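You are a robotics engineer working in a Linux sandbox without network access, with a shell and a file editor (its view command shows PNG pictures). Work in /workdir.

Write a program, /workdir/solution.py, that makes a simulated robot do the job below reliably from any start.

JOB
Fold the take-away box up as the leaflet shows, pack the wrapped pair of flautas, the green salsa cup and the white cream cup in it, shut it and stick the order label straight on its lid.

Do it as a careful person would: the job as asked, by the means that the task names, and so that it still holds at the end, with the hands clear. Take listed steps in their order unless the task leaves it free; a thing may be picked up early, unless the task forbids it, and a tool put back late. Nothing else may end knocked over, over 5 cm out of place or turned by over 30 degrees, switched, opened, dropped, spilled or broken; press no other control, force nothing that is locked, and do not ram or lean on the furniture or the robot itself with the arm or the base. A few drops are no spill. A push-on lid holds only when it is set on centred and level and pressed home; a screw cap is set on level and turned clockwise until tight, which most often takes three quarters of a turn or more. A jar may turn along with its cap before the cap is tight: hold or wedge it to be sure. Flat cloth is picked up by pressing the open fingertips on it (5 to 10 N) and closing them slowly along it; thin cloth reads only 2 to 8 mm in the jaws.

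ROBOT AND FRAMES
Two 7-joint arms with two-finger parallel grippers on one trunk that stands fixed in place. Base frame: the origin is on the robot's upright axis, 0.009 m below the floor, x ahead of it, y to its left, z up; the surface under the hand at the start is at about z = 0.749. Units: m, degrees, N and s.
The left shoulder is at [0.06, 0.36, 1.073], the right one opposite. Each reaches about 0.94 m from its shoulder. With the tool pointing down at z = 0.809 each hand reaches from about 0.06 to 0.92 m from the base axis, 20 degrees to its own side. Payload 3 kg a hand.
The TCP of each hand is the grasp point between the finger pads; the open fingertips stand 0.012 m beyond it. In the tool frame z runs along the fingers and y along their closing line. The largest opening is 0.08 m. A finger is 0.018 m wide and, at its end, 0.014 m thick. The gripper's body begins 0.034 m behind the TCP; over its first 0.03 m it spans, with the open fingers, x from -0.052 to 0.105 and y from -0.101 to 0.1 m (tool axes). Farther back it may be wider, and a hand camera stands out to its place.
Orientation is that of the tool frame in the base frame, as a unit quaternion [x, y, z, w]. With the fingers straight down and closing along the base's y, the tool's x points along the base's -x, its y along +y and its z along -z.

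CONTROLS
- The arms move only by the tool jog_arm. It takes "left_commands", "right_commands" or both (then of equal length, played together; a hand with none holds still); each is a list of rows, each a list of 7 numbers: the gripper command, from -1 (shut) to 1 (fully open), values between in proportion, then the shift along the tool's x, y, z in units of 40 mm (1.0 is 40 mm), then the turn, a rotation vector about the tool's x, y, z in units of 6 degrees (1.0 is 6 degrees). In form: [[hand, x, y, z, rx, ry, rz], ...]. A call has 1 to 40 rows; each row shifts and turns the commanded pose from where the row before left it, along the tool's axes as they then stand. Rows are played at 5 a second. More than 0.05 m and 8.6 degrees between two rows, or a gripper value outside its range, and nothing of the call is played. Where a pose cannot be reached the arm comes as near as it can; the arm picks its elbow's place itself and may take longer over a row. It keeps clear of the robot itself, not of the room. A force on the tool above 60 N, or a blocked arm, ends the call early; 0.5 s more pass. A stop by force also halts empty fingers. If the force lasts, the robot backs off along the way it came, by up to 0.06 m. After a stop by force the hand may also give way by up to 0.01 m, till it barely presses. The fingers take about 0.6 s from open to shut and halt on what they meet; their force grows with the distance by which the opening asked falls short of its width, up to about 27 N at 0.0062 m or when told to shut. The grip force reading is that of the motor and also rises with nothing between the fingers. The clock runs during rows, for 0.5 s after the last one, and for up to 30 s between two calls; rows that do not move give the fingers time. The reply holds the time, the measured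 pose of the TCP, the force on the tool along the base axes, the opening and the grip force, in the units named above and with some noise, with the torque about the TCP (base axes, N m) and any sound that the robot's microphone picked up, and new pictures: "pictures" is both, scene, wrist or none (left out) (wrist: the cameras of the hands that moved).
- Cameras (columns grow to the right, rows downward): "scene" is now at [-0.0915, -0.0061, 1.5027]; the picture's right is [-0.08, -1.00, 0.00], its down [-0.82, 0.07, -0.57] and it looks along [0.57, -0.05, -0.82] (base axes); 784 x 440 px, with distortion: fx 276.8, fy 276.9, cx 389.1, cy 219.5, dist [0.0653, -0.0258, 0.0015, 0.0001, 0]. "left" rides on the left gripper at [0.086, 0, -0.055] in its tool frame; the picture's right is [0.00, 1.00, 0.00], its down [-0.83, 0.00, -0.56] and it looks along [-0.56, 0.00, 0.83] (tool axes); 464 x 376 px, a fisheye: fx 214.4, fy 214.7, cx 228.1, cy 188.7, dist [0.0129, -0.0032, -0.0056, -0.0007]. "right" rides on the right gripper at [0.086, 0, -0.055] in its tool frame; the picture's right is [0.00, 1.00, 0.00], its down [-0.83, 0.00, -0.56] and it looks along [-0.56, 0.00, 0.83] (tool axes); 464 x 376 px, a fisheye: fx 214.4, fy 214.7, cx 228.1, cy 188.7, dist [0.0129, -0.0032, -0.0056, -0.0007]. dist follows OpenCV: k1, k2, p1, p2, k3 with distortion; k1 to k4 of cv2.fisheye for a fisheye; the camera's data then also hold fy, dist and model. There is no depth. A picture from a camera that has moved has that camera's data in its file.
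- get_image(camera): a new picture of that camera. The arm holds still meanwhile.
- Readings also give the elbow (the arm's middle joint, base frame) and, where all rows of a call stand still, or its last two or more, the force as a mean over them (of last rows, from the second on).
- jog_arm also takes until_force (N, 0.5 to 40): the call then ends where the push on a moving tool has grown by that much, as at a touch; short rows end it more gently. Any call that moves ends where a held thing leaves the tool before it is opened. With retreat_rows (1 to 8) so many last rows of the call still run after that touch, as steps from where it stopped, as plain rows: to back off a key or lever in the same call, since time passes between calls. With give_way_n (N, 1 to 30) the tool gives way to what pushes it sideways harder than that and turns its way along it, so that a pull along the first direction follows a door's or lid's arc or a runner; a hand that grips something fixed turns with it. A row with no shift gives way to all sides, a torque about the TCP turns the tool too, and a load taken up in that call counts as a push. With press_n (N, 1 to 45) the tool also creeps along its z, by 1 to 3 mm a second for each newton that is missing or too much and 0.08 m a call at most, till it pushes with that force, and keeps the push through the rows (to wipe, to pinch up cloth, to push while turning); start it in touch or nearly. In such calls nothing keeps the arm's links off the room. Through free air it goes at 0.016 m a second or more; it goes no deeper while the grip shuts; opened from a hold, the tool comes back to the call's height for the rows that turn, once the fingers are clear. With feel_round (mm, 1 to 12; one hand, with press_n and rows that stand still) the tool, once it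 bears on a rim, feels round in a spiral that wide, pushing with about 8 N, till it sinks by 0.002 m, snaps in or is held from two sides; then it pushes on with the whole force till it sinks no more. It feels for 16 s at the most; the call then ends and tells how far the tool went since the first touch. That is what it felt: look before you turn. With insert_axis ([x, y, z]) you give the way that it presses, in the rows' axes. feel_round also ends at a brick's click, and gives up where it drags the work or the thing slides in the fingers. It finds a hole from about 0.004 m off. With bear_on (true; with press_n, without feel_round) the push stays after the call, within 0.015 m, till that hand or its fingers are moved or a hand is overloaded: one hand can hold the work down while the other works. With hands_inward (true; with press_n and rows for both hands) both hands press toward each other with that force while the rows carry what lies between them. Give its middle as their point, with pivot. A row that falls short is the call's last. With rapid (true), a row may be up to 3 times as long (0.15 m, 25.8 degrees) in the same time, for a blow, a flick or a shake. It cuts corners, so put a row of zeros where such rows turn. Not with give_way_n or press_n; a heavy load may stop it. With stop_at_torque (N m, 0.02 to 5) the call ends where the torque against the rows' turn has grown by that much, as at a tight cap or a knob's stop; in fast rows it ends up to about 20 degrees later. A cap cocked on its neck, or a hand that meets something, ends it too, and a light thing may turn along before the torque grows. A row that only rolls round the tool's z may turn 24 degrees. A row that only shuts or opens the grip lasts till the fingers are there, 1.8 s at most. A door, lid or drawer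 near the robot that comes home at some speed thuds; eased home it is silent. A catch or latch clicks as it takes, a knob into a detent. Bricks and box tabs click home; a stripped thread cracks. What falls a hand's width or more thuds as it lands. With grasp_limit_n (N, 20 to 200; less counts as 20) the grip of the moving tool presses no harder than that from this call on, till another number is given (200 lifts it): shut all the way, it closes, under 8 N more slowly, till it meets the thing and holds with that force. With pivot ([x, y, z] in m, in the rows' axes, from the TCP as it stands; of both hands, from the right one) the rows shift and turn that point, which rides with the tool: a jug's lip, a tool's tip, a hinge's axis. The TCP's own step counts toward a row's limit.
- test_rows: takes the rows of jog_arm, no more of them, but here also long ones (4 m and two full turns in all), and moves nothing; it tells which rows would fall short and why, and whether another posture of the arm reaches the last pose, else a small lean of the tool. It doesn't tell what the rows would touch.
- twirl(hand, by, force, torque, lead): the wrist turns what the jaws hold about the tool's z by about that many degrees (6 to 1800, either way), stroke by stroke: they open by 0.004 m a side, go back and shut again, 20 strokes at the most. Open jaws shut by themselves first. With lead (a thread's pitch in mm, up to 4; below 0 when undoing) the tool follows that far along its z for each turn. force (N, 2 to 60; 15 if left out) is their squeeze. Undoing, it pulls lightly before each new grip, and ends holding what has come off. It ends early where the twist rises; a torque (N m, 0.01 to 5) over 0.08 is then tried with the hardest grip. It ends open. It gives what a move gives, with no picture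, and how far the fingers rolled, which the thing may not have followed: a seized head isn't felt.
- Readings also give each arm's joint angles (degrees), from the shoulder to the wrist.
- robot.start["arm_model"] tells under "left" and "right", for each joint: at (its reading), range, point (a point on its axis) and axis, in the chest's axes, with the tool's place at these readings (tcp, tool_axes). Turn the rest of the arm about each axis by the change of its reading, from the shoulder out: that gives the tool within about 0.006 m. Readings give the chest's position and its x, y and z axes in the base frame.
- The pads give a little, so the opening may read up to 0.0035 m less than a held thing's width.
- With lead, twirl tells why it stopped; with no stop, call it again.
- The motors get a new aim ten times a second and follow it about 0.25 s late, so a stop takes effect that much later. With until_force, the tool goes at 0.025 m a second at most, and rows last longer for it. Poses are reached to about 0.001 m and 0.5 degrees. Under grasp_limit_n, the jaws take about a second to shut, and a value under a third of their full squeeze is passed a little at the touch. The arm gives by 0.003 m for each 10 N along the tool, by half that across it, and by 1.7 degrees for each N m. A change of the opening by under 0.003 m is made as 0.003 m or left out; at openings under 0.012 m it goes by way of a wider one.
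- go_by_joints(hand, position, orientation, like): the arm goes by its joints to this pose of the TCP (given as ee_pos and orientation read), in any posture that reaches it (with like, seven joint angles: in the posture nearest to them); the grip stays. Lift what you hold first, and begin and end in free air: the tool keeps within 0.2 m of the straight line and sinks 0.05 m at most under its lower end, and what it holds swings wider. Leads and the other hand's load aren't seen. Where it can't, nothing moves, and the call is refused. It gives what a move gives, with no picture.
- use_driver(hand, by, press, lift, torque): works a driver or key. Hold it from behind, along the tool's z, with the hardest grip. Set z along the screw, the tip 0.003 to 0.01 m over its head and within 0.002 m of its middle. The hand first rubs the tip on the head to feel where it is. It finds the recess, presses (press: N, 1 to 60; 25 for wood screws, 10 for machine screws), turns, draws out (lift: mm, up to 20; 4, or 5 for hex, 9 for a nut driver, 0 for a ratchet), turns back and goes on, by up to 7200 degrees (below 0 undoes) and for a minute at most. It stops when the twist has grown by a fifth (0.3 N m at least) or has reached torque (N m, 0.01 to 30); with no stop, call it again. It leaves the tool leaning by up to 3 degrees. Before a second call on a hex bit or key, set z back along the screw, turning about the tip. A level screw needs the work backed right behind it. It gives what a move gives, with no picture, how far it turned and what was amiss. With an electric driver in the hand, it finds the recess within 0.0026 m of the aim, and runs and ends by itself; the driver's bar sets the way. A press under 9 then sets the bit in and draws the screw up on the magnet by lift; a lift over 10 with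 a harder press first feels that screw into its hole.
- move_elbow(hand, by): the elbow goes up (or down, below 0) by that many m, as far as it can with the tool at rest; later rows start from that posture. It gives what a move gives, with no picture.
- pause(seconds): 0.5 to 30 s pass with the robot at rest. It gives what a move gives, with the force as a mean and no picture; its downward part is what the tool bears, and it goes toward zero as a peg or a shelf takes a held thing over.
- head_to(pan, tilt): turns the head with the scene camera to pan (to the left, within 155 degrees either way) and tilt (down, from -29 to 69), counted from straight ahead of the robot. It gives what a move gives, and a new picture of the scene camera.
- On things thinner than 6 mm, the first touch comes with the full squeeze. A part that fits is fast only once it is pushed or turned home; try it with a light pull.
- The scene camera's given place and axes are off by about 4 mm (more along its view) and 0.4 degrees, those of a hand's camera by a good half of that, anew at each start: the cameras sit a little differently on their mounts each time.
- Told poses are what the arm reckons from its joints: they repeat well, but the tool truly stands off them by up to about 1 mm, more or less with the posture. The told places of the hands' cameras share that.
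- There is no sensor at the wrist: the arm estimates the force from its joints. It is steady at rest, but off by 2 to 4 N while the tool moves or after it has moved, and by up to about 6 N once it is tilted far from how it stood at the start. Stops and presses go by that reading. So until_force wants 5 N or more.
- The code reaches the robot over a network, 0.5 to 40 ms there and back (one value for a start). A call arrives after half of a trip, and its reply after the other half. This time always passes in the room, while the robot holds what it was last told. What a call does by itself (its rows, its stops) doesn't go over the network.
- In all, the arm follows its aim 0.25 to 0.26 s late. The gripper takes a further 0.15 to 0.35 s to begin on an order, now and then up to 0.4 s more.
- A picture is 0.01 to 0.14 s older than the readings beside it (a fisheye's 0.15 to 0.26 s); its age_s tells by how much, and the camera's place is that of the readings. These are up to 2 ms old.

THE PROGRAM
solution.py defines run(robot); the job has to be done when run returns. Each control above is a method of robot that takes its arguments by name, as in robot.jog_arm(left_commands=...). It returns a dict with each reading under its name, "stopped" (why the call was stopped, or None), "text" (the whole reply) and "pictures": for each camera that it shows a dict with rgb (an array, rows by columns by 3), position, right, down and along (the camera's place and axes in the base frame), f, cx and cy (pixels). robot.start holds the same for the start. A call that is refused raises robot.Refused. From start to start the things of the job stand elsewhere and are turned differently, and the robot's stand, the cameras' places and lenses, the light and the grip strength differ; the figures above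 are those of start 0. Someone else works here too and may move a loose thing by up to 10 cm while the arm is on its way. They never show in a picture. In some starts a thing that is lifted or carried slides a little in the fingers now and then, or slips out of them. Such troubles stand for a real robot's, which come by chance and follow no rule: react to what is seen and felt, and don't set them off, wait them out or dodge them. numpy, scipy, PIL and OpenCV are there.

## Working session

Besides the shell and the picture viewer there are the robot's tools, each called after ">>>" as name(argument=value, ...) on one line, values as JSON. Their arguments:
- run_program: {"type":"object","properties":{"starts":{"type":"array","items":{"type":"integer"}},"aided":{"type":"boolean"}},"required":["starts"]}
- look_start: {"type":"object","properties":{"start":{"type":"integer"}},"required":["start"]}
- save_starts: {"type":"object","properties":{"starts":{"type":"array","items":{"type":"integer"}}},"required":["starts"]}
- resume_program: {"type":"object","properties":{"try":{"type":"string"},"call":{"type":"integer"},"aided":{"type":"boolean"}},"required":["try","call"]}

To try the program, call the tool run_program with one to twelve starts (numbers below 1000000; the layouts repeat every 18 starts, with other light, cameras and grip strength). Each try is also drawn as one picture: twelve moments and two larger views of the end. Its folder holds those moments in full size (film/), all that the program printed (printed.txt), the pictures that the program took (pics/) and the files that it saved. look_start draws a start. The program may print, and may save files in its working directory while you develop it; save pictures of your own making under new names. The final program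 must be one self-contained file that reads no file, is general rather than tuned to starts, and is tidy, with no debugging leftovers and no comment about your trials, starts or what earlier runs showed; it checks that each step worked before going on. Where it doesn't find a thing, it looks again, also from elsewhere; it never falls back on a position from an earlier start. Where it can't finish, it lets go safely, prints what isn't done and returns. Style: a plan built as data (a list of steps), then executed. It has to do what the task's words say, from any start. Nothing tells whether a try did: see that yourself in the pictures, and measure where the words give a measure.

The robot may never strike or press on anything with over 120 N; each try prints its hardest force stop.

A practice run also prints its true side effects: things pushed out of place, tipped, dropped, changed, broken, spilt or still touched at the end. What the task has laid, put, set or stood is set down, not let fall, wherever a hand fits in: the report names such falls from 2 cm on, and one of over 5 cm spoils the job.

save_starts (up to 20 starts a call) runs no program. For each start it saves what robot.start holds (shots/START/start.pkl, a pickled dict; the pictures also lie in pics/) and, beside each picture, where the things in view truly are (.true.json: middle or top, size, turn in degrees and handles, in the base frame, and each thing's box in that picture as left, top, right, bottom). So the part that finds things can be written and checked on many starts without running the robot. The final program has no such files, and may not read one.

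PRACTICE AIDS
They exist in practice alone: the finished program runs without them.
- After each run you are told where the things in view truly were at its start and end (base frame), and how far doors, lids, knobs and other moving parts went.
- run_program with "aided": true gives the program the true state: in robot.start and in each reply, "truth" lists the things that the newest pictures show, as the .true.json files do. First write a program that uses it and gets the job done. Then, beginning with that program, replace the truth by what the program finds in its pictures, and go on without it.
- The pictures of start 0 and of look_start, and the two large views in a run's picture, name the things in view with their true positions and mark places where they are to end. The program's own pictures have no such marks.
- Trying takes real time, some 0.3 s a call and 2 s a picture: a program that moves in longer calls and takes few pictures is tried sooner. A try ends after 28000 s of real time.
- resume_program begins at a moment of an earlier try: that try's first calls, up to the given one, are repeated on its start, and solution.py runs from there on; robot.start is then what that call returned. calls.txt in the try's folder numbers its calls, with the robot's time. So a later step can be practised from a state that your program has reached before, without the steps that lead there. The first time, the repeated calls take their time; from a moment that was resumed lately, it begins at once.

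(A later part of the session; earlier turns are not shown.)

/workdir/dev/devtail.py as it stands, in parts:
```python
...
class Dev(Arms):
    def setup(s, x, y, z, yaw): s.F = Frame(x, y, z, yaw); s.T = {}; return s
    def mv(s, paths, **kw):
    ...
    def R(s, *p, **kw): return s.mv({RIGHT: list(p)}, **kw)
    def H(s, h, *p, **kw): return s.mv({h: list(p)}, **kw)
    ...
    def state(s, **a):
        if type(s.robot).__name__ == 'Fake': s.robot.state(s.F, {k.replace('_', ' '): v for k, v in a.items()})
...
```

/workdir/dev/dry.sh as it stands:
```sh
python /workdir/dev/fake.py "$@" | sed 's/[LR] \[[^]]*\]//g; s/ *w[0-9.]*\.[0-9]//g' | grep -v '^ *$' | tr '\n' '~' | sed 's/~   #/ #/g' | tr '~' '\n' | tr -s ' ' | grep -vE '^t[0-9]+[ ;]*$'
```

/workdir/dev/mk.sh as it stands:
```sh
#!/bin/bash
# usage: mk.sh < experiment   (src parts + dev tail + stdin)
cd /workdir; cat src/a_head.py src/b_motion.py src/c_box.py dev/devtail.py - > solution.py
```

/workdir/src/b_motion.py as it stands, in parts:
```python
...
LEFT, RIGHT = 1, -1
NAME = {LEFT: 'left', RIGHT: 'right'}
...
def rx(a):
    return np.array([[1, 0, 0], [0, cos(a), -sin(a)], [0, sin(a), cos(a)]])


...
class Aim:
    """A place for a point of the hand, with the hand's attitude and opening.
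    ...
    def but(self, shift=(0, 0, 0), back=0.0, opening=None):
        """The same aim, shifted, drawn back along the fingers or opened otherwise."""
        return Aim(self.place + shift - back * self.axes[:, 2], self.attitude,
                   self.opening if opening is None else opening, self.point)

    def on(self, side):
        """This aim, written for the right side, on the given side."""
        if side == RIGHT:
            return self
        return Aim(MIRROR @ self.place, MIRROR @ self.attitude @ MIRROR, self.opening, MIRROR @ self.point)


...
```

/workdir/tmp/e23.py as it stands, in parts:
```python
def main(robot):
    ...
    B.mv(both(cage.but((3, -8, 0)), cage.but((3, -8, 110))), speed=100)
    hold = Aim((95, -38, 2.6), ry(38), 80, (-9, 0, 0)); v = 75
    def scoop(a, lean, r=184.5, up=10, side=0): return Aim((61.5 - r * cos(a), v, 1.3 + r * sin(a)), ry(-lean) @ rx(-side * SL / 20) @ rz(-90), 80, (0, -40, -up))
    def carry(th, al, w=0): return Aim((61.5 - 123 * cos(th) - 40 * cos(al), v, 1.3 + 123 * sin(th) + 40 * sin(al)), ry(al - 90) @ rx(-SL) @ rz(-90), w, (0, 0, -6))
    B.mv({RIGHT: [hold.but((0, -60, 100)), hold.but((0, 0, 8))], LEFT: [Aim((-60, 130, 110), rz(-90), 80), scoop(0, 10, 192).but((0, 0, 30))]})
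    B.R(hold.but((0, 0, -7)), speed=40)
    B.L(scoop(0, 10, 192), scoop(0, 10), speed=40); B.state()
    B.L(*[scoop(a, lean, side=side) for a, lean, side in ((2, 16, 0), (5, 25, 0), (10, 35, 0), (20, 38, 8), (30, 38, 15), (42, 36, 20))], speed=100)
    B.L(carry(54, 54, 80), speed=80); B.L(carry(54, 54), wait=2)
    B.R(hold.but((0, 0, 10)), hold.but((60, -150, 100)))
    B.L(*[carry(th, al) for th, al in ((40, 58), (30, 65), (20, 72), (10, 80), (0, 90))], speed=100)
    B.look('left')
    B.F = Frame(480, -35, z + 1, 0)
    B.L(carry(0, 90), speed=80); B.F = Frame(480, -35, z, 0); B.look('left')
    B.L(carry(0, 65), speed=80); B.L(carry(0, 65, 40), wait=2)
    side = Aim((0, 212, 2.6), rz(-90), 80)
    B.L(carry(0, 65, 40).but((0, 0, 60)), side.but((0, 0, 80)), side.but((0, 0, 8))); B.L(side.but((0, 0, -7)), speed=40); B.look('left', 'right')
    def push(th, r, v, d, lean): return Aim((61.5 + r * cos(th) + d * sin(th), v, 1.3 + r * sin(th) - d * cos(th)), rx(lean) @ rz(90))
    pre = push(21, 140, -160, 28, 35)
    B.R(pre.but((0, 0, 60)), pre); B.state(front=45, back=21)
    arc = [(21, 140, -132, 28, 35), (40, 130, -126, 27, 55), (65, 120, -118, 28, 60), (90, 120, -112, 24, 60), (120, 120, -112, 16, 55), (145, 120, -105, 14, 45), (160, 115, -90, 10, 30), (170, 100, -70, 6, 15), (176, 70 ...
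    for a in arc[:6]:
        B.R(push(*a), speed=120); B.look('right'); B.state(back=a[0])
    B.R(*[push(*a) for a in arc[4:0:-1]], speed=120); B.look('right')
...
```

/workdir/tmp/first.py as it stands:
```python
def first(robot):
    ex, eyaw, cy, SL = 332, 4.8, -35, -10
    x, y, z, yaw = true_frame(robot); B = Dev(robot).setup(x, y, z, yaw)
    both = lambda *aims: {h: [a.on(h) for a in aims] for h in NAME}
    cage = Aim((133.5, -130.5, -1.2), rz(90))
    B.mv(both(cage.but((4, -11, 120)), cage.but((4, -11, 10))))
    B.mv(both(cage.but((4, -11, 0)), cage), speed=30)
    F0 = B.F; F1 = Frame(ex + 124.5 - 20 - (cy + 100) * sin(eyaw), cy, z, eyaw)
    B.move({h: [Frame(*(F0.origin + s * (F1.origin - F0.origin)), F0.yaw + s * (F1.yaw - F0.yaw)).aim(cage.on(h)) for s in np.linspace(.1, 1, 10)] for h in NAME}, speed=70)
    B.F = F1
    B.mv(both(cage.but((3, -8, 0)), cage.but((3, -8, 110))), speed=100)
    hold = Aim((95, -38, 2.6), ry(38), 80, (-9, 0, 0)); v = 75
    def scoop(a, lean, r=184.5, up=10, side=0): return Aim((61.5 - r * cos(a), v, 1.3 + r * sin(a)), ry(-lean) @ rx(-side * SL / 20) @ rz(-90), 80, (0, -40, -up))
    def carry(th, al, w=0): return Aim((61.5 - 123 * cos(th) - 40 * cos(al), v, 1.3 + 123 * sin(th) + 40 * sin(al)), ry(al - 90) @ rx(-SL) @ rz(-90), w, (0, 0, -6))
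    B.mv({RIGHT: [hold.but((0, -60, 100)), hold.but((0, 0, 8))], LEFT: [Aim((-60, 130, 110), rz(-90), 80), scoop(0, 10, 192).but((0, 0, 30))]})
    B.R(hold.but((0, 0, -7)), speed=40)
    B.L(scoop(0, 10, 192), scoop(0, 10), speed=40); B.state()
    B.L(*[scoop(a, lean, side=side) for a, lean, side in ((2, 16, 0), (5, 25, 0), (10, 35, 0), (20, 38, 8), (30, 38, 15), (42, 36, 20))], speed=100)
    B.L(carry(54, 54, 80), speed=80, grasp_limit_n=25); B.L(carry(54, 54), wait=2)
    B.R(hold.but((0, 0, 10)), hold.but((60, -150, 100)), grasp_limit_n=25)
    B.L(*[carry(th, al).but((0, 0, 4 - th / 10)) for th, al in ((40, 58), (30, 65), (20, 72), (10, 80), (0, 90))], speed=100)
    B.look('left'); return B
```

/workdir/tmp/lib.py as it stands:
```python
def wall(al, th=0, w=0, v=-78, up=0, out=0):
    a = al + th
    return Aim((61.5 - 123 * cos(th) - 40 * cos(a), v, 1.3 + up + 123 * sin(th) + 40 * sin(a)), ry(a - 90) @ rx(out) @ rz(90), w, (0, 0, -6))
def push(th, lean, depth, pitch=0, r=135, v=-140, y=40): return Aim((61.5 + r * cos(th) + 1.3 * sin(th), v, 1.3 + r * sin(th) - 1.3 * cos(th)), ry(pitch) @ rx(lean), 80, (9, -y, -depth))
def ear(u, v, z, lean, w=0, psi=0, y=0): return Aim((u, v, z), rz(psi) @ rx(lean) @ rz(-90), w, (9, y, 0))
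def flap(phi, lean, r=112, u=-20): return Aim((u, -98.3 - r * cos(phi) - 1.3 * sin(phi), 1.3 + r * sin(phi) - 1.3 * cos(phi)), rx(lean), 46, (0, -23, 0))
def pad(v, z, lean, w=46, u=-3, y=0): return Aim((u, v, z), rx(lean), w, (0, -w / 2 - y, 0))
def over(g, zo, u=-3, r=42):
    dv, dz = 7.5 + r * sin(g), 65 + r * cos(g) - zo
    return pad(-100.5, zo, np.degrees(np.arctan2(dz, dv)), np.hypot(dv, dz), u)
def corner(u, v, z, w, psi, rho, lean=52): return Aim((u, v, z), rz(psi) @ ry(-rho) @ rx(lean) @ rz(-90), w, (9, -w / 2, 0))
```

```bash
cd /workdir && python - <<'EOF'
s=open('src/b_motion.py').read()
s=s.replace('''    def on(self, side):''','''    def turned(self, turn, about):
        return Aim(turn @ (self.place - about) + about, turn @ self.attitude, self.opening, self.point)

    def on(self, side):''')
open('src/b_motion.py','w').write(s)
s=open('tmp/first.py').read()
i=s.index("    B.L(carry(54, 54, 80)")
s=s[:i]+'''    B.L(carry(54, 54, 80), speed=80); B.L(carry(54, 54), wait=2)
    B.R(hold.but((0, 0, 10)), hold.but((60, -230, 140)))
    tip = lambda th, al: carry(th, al).but((-(th - 54) * 1.2, 0, min(8, th - 54)))
    B.L(*[tip(a, a + 6) for a in (64, 80, 95, 110, 122, 134)], speed=130, wait=15); B.look('left', 'scene')
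    B.L(*[tip(a, a) for a in (115, 95, 75, 60)], speed=130); B.look('left', 'scene')
    B.L(*[carry(th, al).but((0, 0, 4 - th / 10)) for th, al in ((40, 58), (30, 65), (20, 72), (10, 80), (0, 90))], speed=100)
    B.look('left', 'scene'); return B
'''
open('tmp/first2.py','w').write(s)
EOF
cat > tmp/e38.py <<'EOF'
def ears(B, h):
    M = lambda *a, **k: B.H(h, *[x.on(h) for x in a], **k)
    M(Aim((-60, -190, 130), rx(35)), ear(-88, -135, 100, 35), ear(-88, -135, 38, 35))
    M(ear(-55, -127, 38, 40), ear(-32, -106, 38, 40), ear(-28, -80, 38, 45, 0, -10), speed=100)
    M(ear(-28, -135, 38, 45), ear(-10, -170, 45, 30, 80), ear(108, -165, 45, 35, 80, y=40), speed=150)
    M(ear(108, -136, 36, 35, 80, y=40), speed=100); B.look(NAME[h])
    M(ear(55, -128, 38, 40, 80, 5, y=40), ear(36, -108, 38, 48, 80, 10, y=40), speed=100)
    M(ear(28, -106, 38, 52, 50, 0, y=25), wait=2)
    M(ear(28, -73, 33, 57, 50, 0, y=25), speed=60, wait=12); B.look(NAME[h])
    M(ear(28, -135, 38, 45, 50, 0, y=25), speed=60); M(ear(-10, -180, 70, 40, 46), Aim((-40, -215, 170), rx(25), 46)); B.look(NAME[h])
def lift_flap(B, h, grip, about, roll):
    M = lambda *a, **k: B.H(h, *[x.on(h) for x in a], **k)
    up = lambda a: a.turned(rx(-roll), (0, about, 0))
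    B.H(-h, up(grip).on(h), speed=60); B.look(NAME[h])
    M(up(pad(-245, 40, 37, u=-10)), up(pad(-245, -16, 37, u=-10)))
    M(up(pad(-217, -14, 37, u=-10)), up(flap(0, 37, 118, -10)), up(flap(20, 45, 112, -10)), speed=60); B.look(NAME[h])
    B.mv({h: [flap(45, 50, u=-10).on(h)], -h: [grip.on(h)]}, speed=60)
    M(flap(65, 55, u=-10), flap(88, 55, u=-3), pad(-72, 96, 55), pad(-60, 80, 55), speed=80, wait=8); B.look(NAME[h])
def side_fold(B, h):
    L = lambda *a, **k: B.H(h, *[x.on(h) for x in a], **k)
    look = lambda: B.look(NAME[h])
    L(pad(-150, 105, 55), pad(-175, 110, 45, 80), corner(20, -175, 75, 80, 0, 0, 40), corner(20, -160, 42, 80, 0, 0, 48), speed=120); look(); B.state(right_outer=48, right_top=25, right_inner=20, right_back_ear=70, right_front_ear=70)
    L(corner(20, -125, 37, 80, 6, 0, 54), corner(20, -103, 37, 80, 11, 0, 55), speed=60); look(); B.state(right_outer=87)
    L(corner(-15, -102, 37, 80, 10, 0, 55), speed=60); look(); B.state(back=90, right_back_ear=90, right_front_ear=90)
    L(corner(-16, -95, 37, 80, 6, 0, 55), speed=30); look()
    L(corner(-16, -95, 37, 80, -10, 0, 55), speed=30); look()
    L(corner(-20, -95.5, 53, 58, -10, 0, 55), wait=1); look()
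    L(corner(-20, -95.5, 53, 58, -8, 28, 55)); look(); B.state()
    for g, zo, p in ((45, 53, 4.5), (70, 53, 4.5), (95, 51, 4.5), (120, 44, 4.5), (140, 33, 3), (160, 25.5, 1)):
        L(over(g, zo).but((0, p, 0)), speed=50, wait=1); look()
    L(pad(-95, 26, 0, 0), wait=8); look()
    L(pad(-110, 26, 0, 30), wait=3); B.look(NAME[h], 'scene')
def main(robot):
    import os
    X, Y, z = [float(a) for a in os.environ.get('P', '450,-42,740').split(',')]
    B = first(robot).setup(X, Y, z, 0)
    carry = lambda al, w=0: wall(al, w=w, v=-72, up=3.7, out=-10).on(LEFT)
    B.L(carry(90), speed=80); B.state(front=90, back=58); B.look('left')
    ears(B, RIGHT); lift_flap(B, RIGHT, carry(90), 230, 12); side_fold(B, RIGHT)
EOF
cat tmp/lib.py tmp/first2.py tmp/e38.py | dev/mk.sh; J=1 bash dev/dry.sh 14 | sed 's/l[f][AB]-[a-z ]*:[0-9],*//g' | tail -n +10 | cut -c1-200
```

```text
t21 [9, 36, -2, 90, 2, 91, 1]
t27 [35, 46, -8, 82, 20, 102, -68]
t30 [63, 4, -14, 145, -57, 35, 16]
t32 [46, 20, 2, 141, -14, 28, -25]
t33 [44, 22, 2, 137, -16, 29, -30] #1 near  
t38 joint:11(r4) [13, 13, 10, 157, 98, 30, 18]
t39 [13, 20, 11, 147, 111, 36, 15]
t41 [9, 23, 2, 136, 71, 36, 36]
t42 [11, 25, 4, 134, 74, 34, 36]
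t44 [6, 24, 6, 141, 78, 47, 21]
t45 [5, 25, 8, 142, 91, 47, 17]
t48 [5, 28, 10, 139, 95, 50, 14]
t50 [6, 22, 6, 144, 86, 42, 21]
t53 [6, -16, 4, 162, 45, 38, -27]
t54 [33, 14, 10, 146, -3, 19, -45]
t55 [8, 4, 3, 155, 58, 29, -42]
t58 [9, -3, 5, 154, 62, 37, -40]
t59 ; [43, 22, 2, 137, -16, 29, -30] [5, 10, 1, 150, 79, 51, -64]
t64 arms:35(block/fA) [12, 15, 9, 144, 95, 48, -64]
t68 [5, 26, 1, 135, 79, 49, 25] #2 near  
t69 [7, 33, 4, 128, 75, 56, 24] #3 near   rfB-right back ear:1, rbody-right wing:2, rfB-right outer:2
t70 [7, 30, 5, 134, 78, 54, 21] #4 near   rfA-back:1, rfB-right outer:1
t71 [7, 29, 6, 135, 84, 52, 20]
t72 [6, 26, 7, 141, 103, 48, 14]
t73 [6, 22, 8, 145, 103, 48, 15]
t74 [8, 19, 8, 150, 126, 51, -24] #5 near   rfB-right front ear:1, rbody-right wing:3, rfB-right outer:0
t77 [15, 16, 6, 145, 91, 43, -64]
t78 arms:23(w7/w5) [23, 15, 7, 144, 78, 24, -44]
t80 arms:-36(w7/w5) [38, 17, -2, 145, 43, 15, -6]
t81 arms:-27(w7/w5) [54, 20, -18, 144, 20, 18, 18]
t82 arms:-18(w7/w5) [52, 21, -17, 144, 21, 17, 17]
t83 arms:-14(w7/w5) [50, 22, -15, 144, 22, 15, 14]
t85 arms:-9(w7/w5) [49, 22, -15, 145, 22, 15, 14]
t87 arms:-8(w7/w5) [48, 22, -14, 145, 21, 15, 14]
```

```bash
cd /workdir && ls tmp dev src runs | head -150
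```

```text
dev:
att.py
cam.py
clr.py
devtail.py
dry.sh
fake.py
fitnull.py
kin.py
last.sh
lib0.py
lib1.py
lib2.py
mk.sh
mont.py
over.py
r1.py
r2.py
r3.py
r4.py

runs:
002_start4
004_start14
005_start14
006_start14
007_start14
008_start14
009_start14
010_start14
011_start14
012_start14
013_start14
014_start17
015_start14
016_start14
017_start14
018_start14
019_start14
020_start14
021_start10
021_start14
021_start15
022_start0
023_start14
024_start14
025_start14
026_start14
027_start14
028_start14
029_start14
030_start14
031_start14
032_start14
033_start14
034_start14
035_start14
036_start14
037_start14

src:
a_head.py
b_motion.py
c_box.py

tmp:
e23.py
e24.py
e25.py
e26.py
e33.py
e34.py
e36.py
e37.py
e38.py
first.py
first2.py
g.png
joints.txt
layouts.png
lib.py
log.txt
m.png
s.py
s0.png
s1.png
s2.png
s3.png
s4.png
s5.png
```

```bash
cd /workdir && cat src/a_head.py src/b_motion.py src/c_box.py
```

```text
"""Folds the take-away box, packs it, shuts it and labels it.

Lengths are in mm and angles in degrees. The box frame has its origin on the table
under the middle of the box's floor, u (x) toward the lid, v (y) to the left, z up.
"""
import cv2
import numpy as np
from scipy import ndimage, optimize
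from scipy.spatial.transform import Rotation


# ---------------------------------------------------------------- poses and motion

LEFT, RIGHT = 1, -1
NAME = {LEFT: 'left', RIGHT: 'right'}
TIP = 12.0
DOWN = np.diag([-1.0, 1.0, -1.0])
MIRROR = np.diag([1.0, -1.0, 1.0])


class Trouble(Exception):
    """A step did not go as planned."""


def sin(angle):
    return np.sin(np.radians(angle))


def cos(angle):
    return np.cos(np.radians(angle))


def wrap(angle, period=360.0):
    return (angle + period / 2) % period - period / 2


def rx(a):
    return np.array([[1, 0, 0], [0, cos(a), -sin(a)], [0, sin(a), cos(a)]])


def ry(a):
    return np.array([[cos(a), 0, sin(a)], [0, 1, 0], [-sin(a), 0, cos(a)]])


def rz(a):
    return np.array([[cos(a), -sin(a), 0], [sin(a), cos(a), 0], [0, 0, 1]])


def turn_between(a, b):
    """The rotation vector, in a's axes, that turns a into b."""
    return Rotation.from_matrix(a.T @ b).as_rotvec(degrees=True)


class Aim:
    """A place for a point of the hand, with the hand's attitude and opening.

    The attitude is the turn from the upright hand that has its camera toward -x.
    The point is given in tool axes from the middle between the fingertips.
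    """

    def __init__(self, place, attitude, opening=0.0, point=(0, 0, 0)):
        self.place = np.array(place, float)
        self.attitude = attitude
        self.opening = opening
        self.point = np.array(point, float)

    @property
    def axes(self):
        return self.attitude @ DOWN

    def at(self, point):
        return self.place + self.axes @ (np.array(point, float) - self.point)

    def but(self, shift=(0, 0, 0), back=0.0, opening=None):
        """The same aim, shifted, drawn back along the fingers or opened otherwise."""
        return Aim(self.place + shift - back * self.axes[:, 2], self.attitude,
                   self.opening if opening is None else opening, self.point)

    def turned(self, turn, about):
        return Aim(turn @ (self.place - about) + about, turn @ self.attitude, self.opening, self.point)

    def on(self, side):
        """This aim, written for the right side, on the given side."""
        if side == RIGHT:
            return self
        return Aim(MIRROR @ self.place, MIRROR @ self.attitude @ MIRROR, self.opening, MIRROR @ self.point)


class Frame:
    """An upright frame on the table."""

    def __init__(self, x, y, z, yaw):
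        self.origin = np.array([x, y, z], float)
        self.yaw = float(yaw)

    def to_base(self, points):
        return np.asarray(points, float) @ rz(self.yaw).T + self.origin

    def from_base(self, points):
        return (np.asarray(points, float) - self.origin) @ rz(self.yaw)

    def aim(self, aim):
        return Aim(self.to_base(aim.place), rz(self.yaw) @ aim.attitude, aim.opening, aim.point)


BASE = Frame(0, 0, 0, 0)


def lean_and_yaw(attitude, side):
    """Splits an attitude into a lean and a yaw within the wrist's range on that side."""
    up = attitude[:, 2]
    axis = np.array([-up[1], up[0], 0.0])
    lean = axis * np.arctan2(np.hypot(*up[:2]), up[2]) / max(np.hypot(*up[:2]), 1e-9)
    rest = Rotation.from_rotvec(-lean).as_matrix() @ attitude
    return lean, wrap(np.degrees(np.arctan2(rest[1, 0], rest[0, 0])) + 45 * side) - 45 * side


class Arms:
    """Turns lists of aims into rows, and keeps the commanded poses and the last readings."""

    def __init__(self, robot):
        self.robot = robot
        self.reading = robot.start
        self.aim = {side: self.measured(side, 80.0 if self.width(side) > 40 else 0.0) for side in NAME}

    def measured(self, side, opening=None):
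        axes = Rotation.from_quat(self.reading[NAME[side] + '_orientation']).as_matrix()
        place = 1000 * np.array(self.reading[NAME[side] + '_ee_pos']) + TIP * axes[:, 2]
        return Aim(place, axes @ DOWN, self.aim[side].opening if opening is None else opening)

    def width(self, side):
        return 1000 * self.reading[NAME[side] + '_gripper_width']

    def force(self, side):
        return np.array(self.reading.get(NAME[side] + '_mean force', self.reading[NAME[side] + '_force']))

    @staticmethod
    def rows(side, start, end, count):
        (lean0, yaw0), (lean1, yaw1) = lean_and_yaw(start.attitude, side), lean_and_yaw(end.attitude, side)
        origin, last, rows = start.at(end.point), start, []
        for share in np.arange(1, count + 1) / count:
            lean = Rotation.from_rotvec(lean0 + share * (lean1 - lean0)).as_matrix()
            aim = Aim(origin + share * (end.place - origin), lean @ rz(yaw0 + share * (yaw1 - yaw0)), point=end.point)
            shift = (aim.at((0, 0, -TIP)) - last.at((0, 0, -TIP))) @ last.axes
            rows.append([end.opening / 40 - 1, *(shift / 40), *(turn_between(last.axes, aim.axes) / 6)])
            last = aim
        return np.array(rows)

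    def row_count(self, side, start, end, speed):
        count = max(1, int(np.ceil(np.linalg.norm(end.place - start.at(end.point)) / (speed / 5))))
        while True:
            rows = self.rows(side, start, end, count)
            if np.linalg.norm(rows[:, 1:4], axis=1).max() < 1.2 and np.linalg.norm(rows[:, 4:], axis=1).max() < 1.4:
                return count
            count += 1

    def move(self, paths, frame=BASE, speed=240.0, wait=0, **options):
        """Leads the hands, in step, through their lists of aims. Tells whether a touch ended it."""
        paths = {side: [self.aim[side]] + [frame.aim(aim) for aim in path] for side, path in paths.items()}
        rows = {side: [] for side in paths}
        for i in range(max(map(len, paths.values())) - 1):
            legs = {side: (path[min(i, len(path) - 1)], path[min(i + 1, len(path) - 1)]) for side, path in paths.items()}
            count = max(self.row_count(side, *leg, speed) for side, leg in legs.items())
            for side, leg in legs.items():
                rows[side] += self.rows(side, *leg, count).tolist()
        for side, path in paths.items():
            rows[side] += [[path[-1].opening / 40 - 1] + [0.0] * 6] * wait
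            self.aim[side] = path[-1]
        for first in range(0, len(rows[side]), 40):
            commands = {NAME[side] + '_commands': rows[side][first:first + 40] for side in rows}
            self.reading = self.robot.jog_arm(**commands, **options)
            if self.reading['stopped']:
                self.aim = {side: self.measured(side) for side in NAME}
                if 'until_force' in options and 'as much as was asked' in self.reading['stopped']:
                    return True
                raise Trouble(self.reading['stopped'])
        return False


# ---------------------------------------------------------------- the box's cut

CARD = 2.6
HALF_DEPTH, HALF_WIDTH, WALL = 61.5, 98.3, 63.0


def cut_pattern():
    """The panels of the flat blank: name -> (parent, point on the crease, crease axis, outline)."""
    def both_sides(half):
        return half + [(u, -v) for u, v in reversed(half)]

    def both_ends(half):
        return half + [(-u, v) for u, v in reversed(half)]

    panels = {
        'floor': (None, None, None, both_sides([(-61.5, 98.3), (61.5, 98.3)])),
        'front': ('floor', (-61.5, 0), (0, 1), both_sides([(-114.5, 3), (-118, 8), (-124.5, 10), (-124.5, 95), (-61.5, 95)])),
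        'back': ('floor', (61.5, 0), (0, -1), both_sides([(61.5, 95), (124.5, 95)])),
        'lid': ('back', (124.5, 0), (0, -1), both_sides([(124.5, 87), (244, 87)])),
        'tuck': ('lid', (244, 0), (0, -1), both_sides([(244, 81), (284, 81), (294, 76), (300, 65)])),
    }
    ear = [(63.5, 95), (63.5, 150), (105, 150), (119, 127), (121, 95)]
    wing = [(127.5, 87), (131, 100), (137, 110), (147, 120), (160, 130), (177, 140), (218, 140), (237, 87)]
    for side, name in NAME.items():
        for panel, parent, crease, outline in (
                ('front ear', 'front', 95, [(-u, v) for u, v in ear]),
                ('back ear', 'back', 95, ear),
                ('wing', 'lid', 87, wing),
                ('outer', 'floor', 98.3, both_ends([(61.5, 98.3), (61.5, 161.3)])),
                ('top', name + ' outer', 161.3, both_ends([(58, 161.3), (58, 168)])),
                ('inner', name + ' top', 168, both_ends([(58, 168), (55.5, 227.5)]))):
            panels[f'{name} {panel}'] = (parent, (0, side * crease), (side, 0), [(u, side * v) for u, v in outline])
    return panels


PANELS = cut_pattern()


def folded(angles):
    """The panels' outlines in the box frame, with the creases bent by these angles."""
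    placed, outlines = {}, {}
    for name, (parent, crease, axis, outline) in PANELS.items():
        turn, shift = np.eye(3), np.array([0, 0, CARD / 2])
        if parent:
            bend = ry(axis[1] * angles.get(name, 0)) if axis[1] else rx(axis[0] * angles.get(name, 0))
            turn, shift = placed[parent]
            turn, shift = turn @ bend, shift + turn @ (np.eye(3) - bend) @ (*crease, 0)
        placed[name] = turn, shift
        outlines[name] = np.array(outline, float) @ turn[:, :2].T + shift
    return outlines
```

```bash
cd /workdir && cat tmp/lib.py tmp/first2.py tmp/e38.py; cat dev/devtail.py; cat dev/mk.sh dev/dry.sh
```

```text
def wall(al, th=0, w=0, v=-78, up=0, out=0):
    a = al + th
    return Aim((61.5 - 123 * cos(th) - 40 * cos(a), v, 1.3 + up + 123 * sin(th) + 40 * sin(a)), ry(a - 90) @ rx(out) @ rz(90), w, (0, 0, -6))
def push(th, lean, depth, pitch=0, r=135, v=-140, y=40): return Aim((61.5 + r * cos(th) + 1.3 * sin(th), v, 1.3 + r * sin(th) - 1.3 * cos(th)), ry(pitch) @ rx(lean), 80, (9, -y, -depth))
def ear(u, v, z, lean, w=0, psi=0, y=0): return Aim((u, v, z), rz(psi) @ rx(lean) @ rz(-90), w, (9, y, 0))
def flap(phi, lean, r=112, u=-20): return Aim((u, -98.3 - r * cos(phi) - 1.3 * sin(phi), 1.3 + r * sin(phi) - 1.3 * cos(phi)), rx(lean), 46, (0, -23, 0))
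def pad(v, z, lean, w=46, u=-3, y=0): return Aim((u, v, z), rx(lean), w, (0, -w / 2 - y, 0))
def over(g, zo, u=-3, r=42):
    dv, dz = 7.5 + r * sin(g), 65 + r * cos(g) - zo
    return pad(-100.5, zo, np.degrees(np.arctan2(dz, dv)), np.hypot(dv, dz), u)
def corner(u, v, z, w, psi, rho, lean=52): return Aim((u, v, z), rz(psi) @ ry(-rho) @ rx(lean) @ rz(-90), w, (9, -w / 2, 0))
def first(robot):
    ex, eyaw, cy, SL = 332, 4.8, -35, -10
    x, y, z, yaw = true_frame(robot); B = Dev(robot).setup(x, y, z, yaw)
    both = lambda *aims: {h: [a.on(h) for a in aims] for h in NAME}
    cage = Aim((133.5, -130.5, -1.2), rz(90))
    B.mv(both(cage.but((4, -11, 120)), cage.but((4, -11, 10))))
    B.mv(both(cage.but((4, -11, 0)), cage), speed=30)
    F0 = B.F; F1 = Frame(ex + 124.5 - 20 - (cy + 100) * sin(eyaw), cy, z, eyaw)
    B.move({h: [Frame(*(F0.origin + s * (F1.origin - F0.origin)), F0.yaw + s * (F1.yaw - F0.yaw)).aim(cage.on(h)) for s in np.linspace(.1, 1, 10)] for h in NAME}, speed=70)
    B.F = F1
    B.mv(both(cage.but((3, -8, 0)), cage.but((3, -8, 110))), speed=100)
    hold = Aim((95, -38, 2.6), ry(38), 80, (-9, 0, 0)); v = 75
    def scoop(a, lean, r=184.5, up=10, side=0): return Aim((61.5 - r * cos(a), v, 1.3 + r * sin(a)), ry(-lean) @ rx(-side * SL / 20) @ rz(-90), 80, (0, -40, -up))
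    def carry(th, al, w=0): return Aim((61.5 - 123 * cos(th) - 40 * cos(al), v, 1.3 + 123 * sin(th) + 40 * sin(al)), ry(al - 90) @ rx(-SL) @ rz(-90), w, (0, 0, -6))
    B.mv({RIGHT: [hold.but((0, -60, 100)), hold.but((0, 0, 8))], LEFT: [Aim((-60, 130, 110), rz(-90), 80), scoop(0, 10, 192).but((0, 0, 30))]})
    B.R(hold.but((0, 0, -7)), speed=40)
    B.L(scoop(0, 10, 192), scoop(0, 10), speed=40); B.state()
    B.L(*[scoop(a, lean, side=side) for a, lean, side in ((2, 16, 0), (5, 25, 0), (10, 35, 0), (20, 38, 8), (30, 38, 15), (42, 36, 20))], speed=100)
    B.L(carry(54, 54, 80), speed=80); B.L(carry(54, 54), wait=2)
    B.R(hold.but((0, 0, 10)), hold.but((60, -230, 140)))
    tip = lambda th, al: carry(th, al).but((-(th - 54) * 1.2, 0, min(8, th - 54)))
    B.L(*[tip(a, a + 6) for a in (64, 80, 95, 110, 122, 134)], speed=130, wait=15); B.look('left', 'scene')
    B.L(*[tip(a, a) for a in (115, 95, 75, 60)], speed=130); B.look('left', 'scene')
    B.L(*[carry(th, al).but((0, 0, 4 - th / 10)) for th, al in ((40, 58), (30, 65), (20, 72), (10, 80), (0, 90))], speed=100)
    B.look('left', 'scene'); return B
def ears(B, h):
    M = lambda *a, **k: B.H(h, *[x.on(h) for x in a], **k)
    M(Aim((-60, -190, 130), rx(35)), ear(-88, -135, 100, 35), ear(-88, -135, 38, 35))
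    M(ear(-55, -127, 38, 40), ear(-32, -106, 38, 40), ear(-28, -80, 38, 45, 0, -10), speed=100)
    M(ear(-28, -135, 38, 45), ear(-10, -170, 45, 30, 80), ear(108, -165, 45, 35, 80, y=40), speed=150)
    M(ear(108, -136, 36, 35, 80, y=40), speed=100); B.look(NAME[h])
    M(ear(55, -128, 38, 40, 80, 5, y=40), ear(36, -108, 38, 48, 80, 10, y=40), speed=100)
    M(ear(28, -106, 38, 52, 50, 0, y=25), wait=2)
    M(ear(28, -73, 33, 57, 50, 0, y=25), speed=60, wait=12); B.look(NAME[h])
    M(ear(28, -135, 38, 45, 50, 0, y=25), speed=60); M(ear(-10, -180, 70, 40, 46), Aim((-40, -215, 170), rx(25), 46)); B.look(NAME[h])
def lift_flap(B, h, grip, about, roll):
    M = lambda *a, **k: B.H(h, *[x.on(h) for x in a], **k)
    up = lambda a: a.turned(rx(-roll), (0, about, 0))
    B.H(-h, up(grip).on(h), speed=60); B.look(NAME[h])
    M(up(pad(-245, 40, 37, u=-10)), up(pad(-245, -16, 37, u=-10)))
    M(up(pad(-217, -14, 37, u=-10)), up(flap(0, 37, 118, -10)), up(flap(20, 45, 112, -10)), speed=60); B.look(NAME[h])
    B.mv({h: [flap(45, 50, u=-10).on(h)], -h: [grip.on(h)]}, speed=60)
    M(flap(65, 55, u=-10), flap(88, 55, u=-3), pad(-72, 96, 55), pad(-60, 80, 55), speed=80, wait=8); B.look(NAME[h])
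def side_fold(B, h):
    L = lambda *a, **k: B.H(h, *[x.on(h) for x in a], **k)
    look = lambda: B.look(NAME[h])
    L(pad(-150, 105, 55), pad(-175, 110, 45, 80), corner(20, -175, 75, 80, 0, 0, 40), corner(20, -160, 42, 80, 0, 0, 48), speed=120); look(); B.state(right_outer=48, right_top=25, right_inner=20, right_back_ear=70, right_front_ear=70)
    L(corner(20, -125, 37, 80, 6, 0, 54), corner(20, -103, 37, 80, 11, 0, 55), speed=60); look(); B.state(right_outer=87)
    L(corner(-15, -102, 37, 80, 10, 0, 55), speed=60); look(); B.state(back=90, right_back_ear=90, right_front_ear=90)
    L(corner(-16, -95, 37, 80, 6, 0, 55), speed=30); look()
    L(corner(-16, -95, 37, 80, -10, 0, 55), speed=30); look()
    L(corner(-20, -95.5, 53, 58, -10, 0, 55), wait=1); look()
    L(corner(-20, -95.5, 53, 58, -8, 28, 55)); look(); B.state()
    for g, zo, p in ((45, 53, 4.5), (70, 53, 4.5), (95, 51, 4.5), (120, 44, 4.5), (140, 33, 3), (160, 25.5, 1)):
        L(over(g, zo).but((0, p, 0)), speed=50, wait=1); look()
    L(pad(-95, 26, 0, 0), wait=8); look()
    L(pad(-110, 26, 0, 30), wait=3); B.look(NAME[h], 'scene')
def main(robot):
    import os
    X, Y, z = [float(a) for a in os.environ.get('P', '450,-42,740').split(',')]
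    B = first(robot).setup(X, Y, z, 0)
    carry = lambda al, w=0: wall(al, w=w, v=-72, up=3.7, out=-10).on(LEFT)
    B.L(carry(90), speed=80); B.state(front=90, back=58); B.look('left')
    ears(B, RIGHT); lift_flap(B, RIGHT, carry(90), 230, 12); side_fold(B, RIGHT)

# ---- dev only
np.set_printoptions(precision=1, suppress=True, linewidth=200)
LOG = open('log.txt', 'w')
def log(*a): print(*a, file=LOG, flush=True)
def short(n): return ''.join(w[0] for w in n.split()[2:]).upper()
class Dev(Arms):
    def setup(s, x, y, z, yaw): s.F = Frame(x, y, z, yaw); s.T = {}; return s
    def mv(s, paths, **kw):
        try: r = s.move(paths, s.F, **kw)
        finally:
            known = ('stops so far', 't:', 'left_', 'right_', 'chest', 'head', 'left joints', 'right joints')
            ex = ' | '.join(l[:170] for l in s.reading['text'].split('\n') if l and not l.startswith(known)).replace('the force on the tool changed by as much as was asked; the commanded pose now lies on the row', 'TOUCH')
            o = []
            for h, p in paths.items():
                if not p: continue
                a = s.F.aim(p[-1]); m = s.measured(h)
                o.append('%s %s d%s e%.1f w%.1f F%s' % (NAME[h][0].upper(), p[-1].place, s.F.from_base(m.at(a.point)) - p[-1].place, np.linalg.norm(turn_between(m.axes, a.axes)), s.width(h), s.force(h) @ rz(s.F.yaw)))
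                print(h, list(m.place), Rotation.from_matrix(m.axes).as_quat().tolist(), list(s.reading[NAME[h] + '_joint angles']), file=open('joints.txt', 'a'))
            log('t%.0f' % s.reading['t'], ' ; '.join(o), ex)
        return r
    def L(s, *p, **kw): return s.mv({LEFT: list(p)}, **kw)
    def R(s, *p, **kw): return s.mv({RIGHT: list(p)}, **kw)
    def H(s, h, *p, **kw): return s.mv({h: list(p)}, **kw)
    def here(s, h, point=(0, 0, 0)): return s.F.from_base(s.measured(h).at(point))
    def state(s, **a):
        if type(s.robot).__name__ == 'Fake': s.robot.state(s.F, {k.replace('_', ' '): v for k, v in a.items()})
    def look(s, *cams):
        T = {}
        for c in cams or ('scene',):
            for t in s.robot.get_image(camera=c).get('truth', []): T[t['name']] = t
        s.T = T; o = []
        for t in T.values():
            if 'now' in t and abs(t['now']) > 1.5: o.append('%s=%.0f' % (short(t['name']), t['now']))
        b = T.get('take-away box'); l = T.get('take-away box lid')
        if b and l and 'take-away box back wall' not in T:
            d = 1000 * (np.array(l['centre']) - b['centre']) @ rz(s.F.yaw + wrap(b['yaw'] + 90 - s.F.yaw, 180))
            o.append('BW~%.0f' % (np.degrees(np.arctan2(d[2], d[0] - 61.5)) - l['now'] * .487))
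        for n in ('left', 'right'):
            e = T.get('take-away box %s back ear' % n)
            if b and e and not l and 'take-away box back wall' not in T and b['tilt'] < 4:
                d = 1000 * (np.array(e['centre']) - b['centre']) @ rz(s.F.yaw + wrap(b['yaw'] + 90 - s.F.yaw, 180))
                o.append('BW~~%.0f' % (np.degrees(np.arctan2(d[2], d[0] - 61.5) - np.arctan2(27.5 * sin(e['now']), 30.7)))); break
        log('     ', 'box %s y%.0f t%s' % (s.F.from_base(1000 * np.array(b['centre'])), wrap(b['yaw'] + 90 - s.F.yaw, 180), b['tilt']) if b else '', ' '.join(sorted(o)))
        return T
    def ang(s, n):
        for t in s.T.values():
            if 'now' in t and short(t['name']) == n: return t['now']
def run(robot):
    try: main(robot)
    except Trouble as e: log('TROUBLE', e)

def true_frame(robot):
    th = {t['name']: t for t in robot.start['truth']}
    b = th['take-away box']; c = np.array(b['centre'][:2]); a = b['yaw'] + 90
    for n, d in (('tuck flap', 0), ('left inner wall', 90), ('right inner wall', -90), ('lid', 0)):
        if 'take-away box ' + n in th:
            q = np.array(th['take-away box ' + n]['centre'][:2]) - c; a = wrap(np.degrees(np.arctan2(q[1], q[0])) - d); break
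    return 1000 * c[0], 1000 * c[1], 1000 * b['centre'][2] - 1, a

#!/bin/bash
# usage: mk.sh < experiment   (src parts + dev tail + stdin)
cd /workdir; cat src/a_head.py src/b_motion.py src/c_box.py dev/devtail.py - > solution.py
python /workdir/dev/fake.py "$@" | sed 's/[LR] \[[^]]*\]//g; s/ *w[0-9.]*\.[0-9]//g' | grep -v '^ *$' | tr '\n' '~' | sed 's/~   #/ #/g' | tr '~' '\n' | tr -s ' ' | grep -vE '^t[0-9]+[ ;]*$'
```

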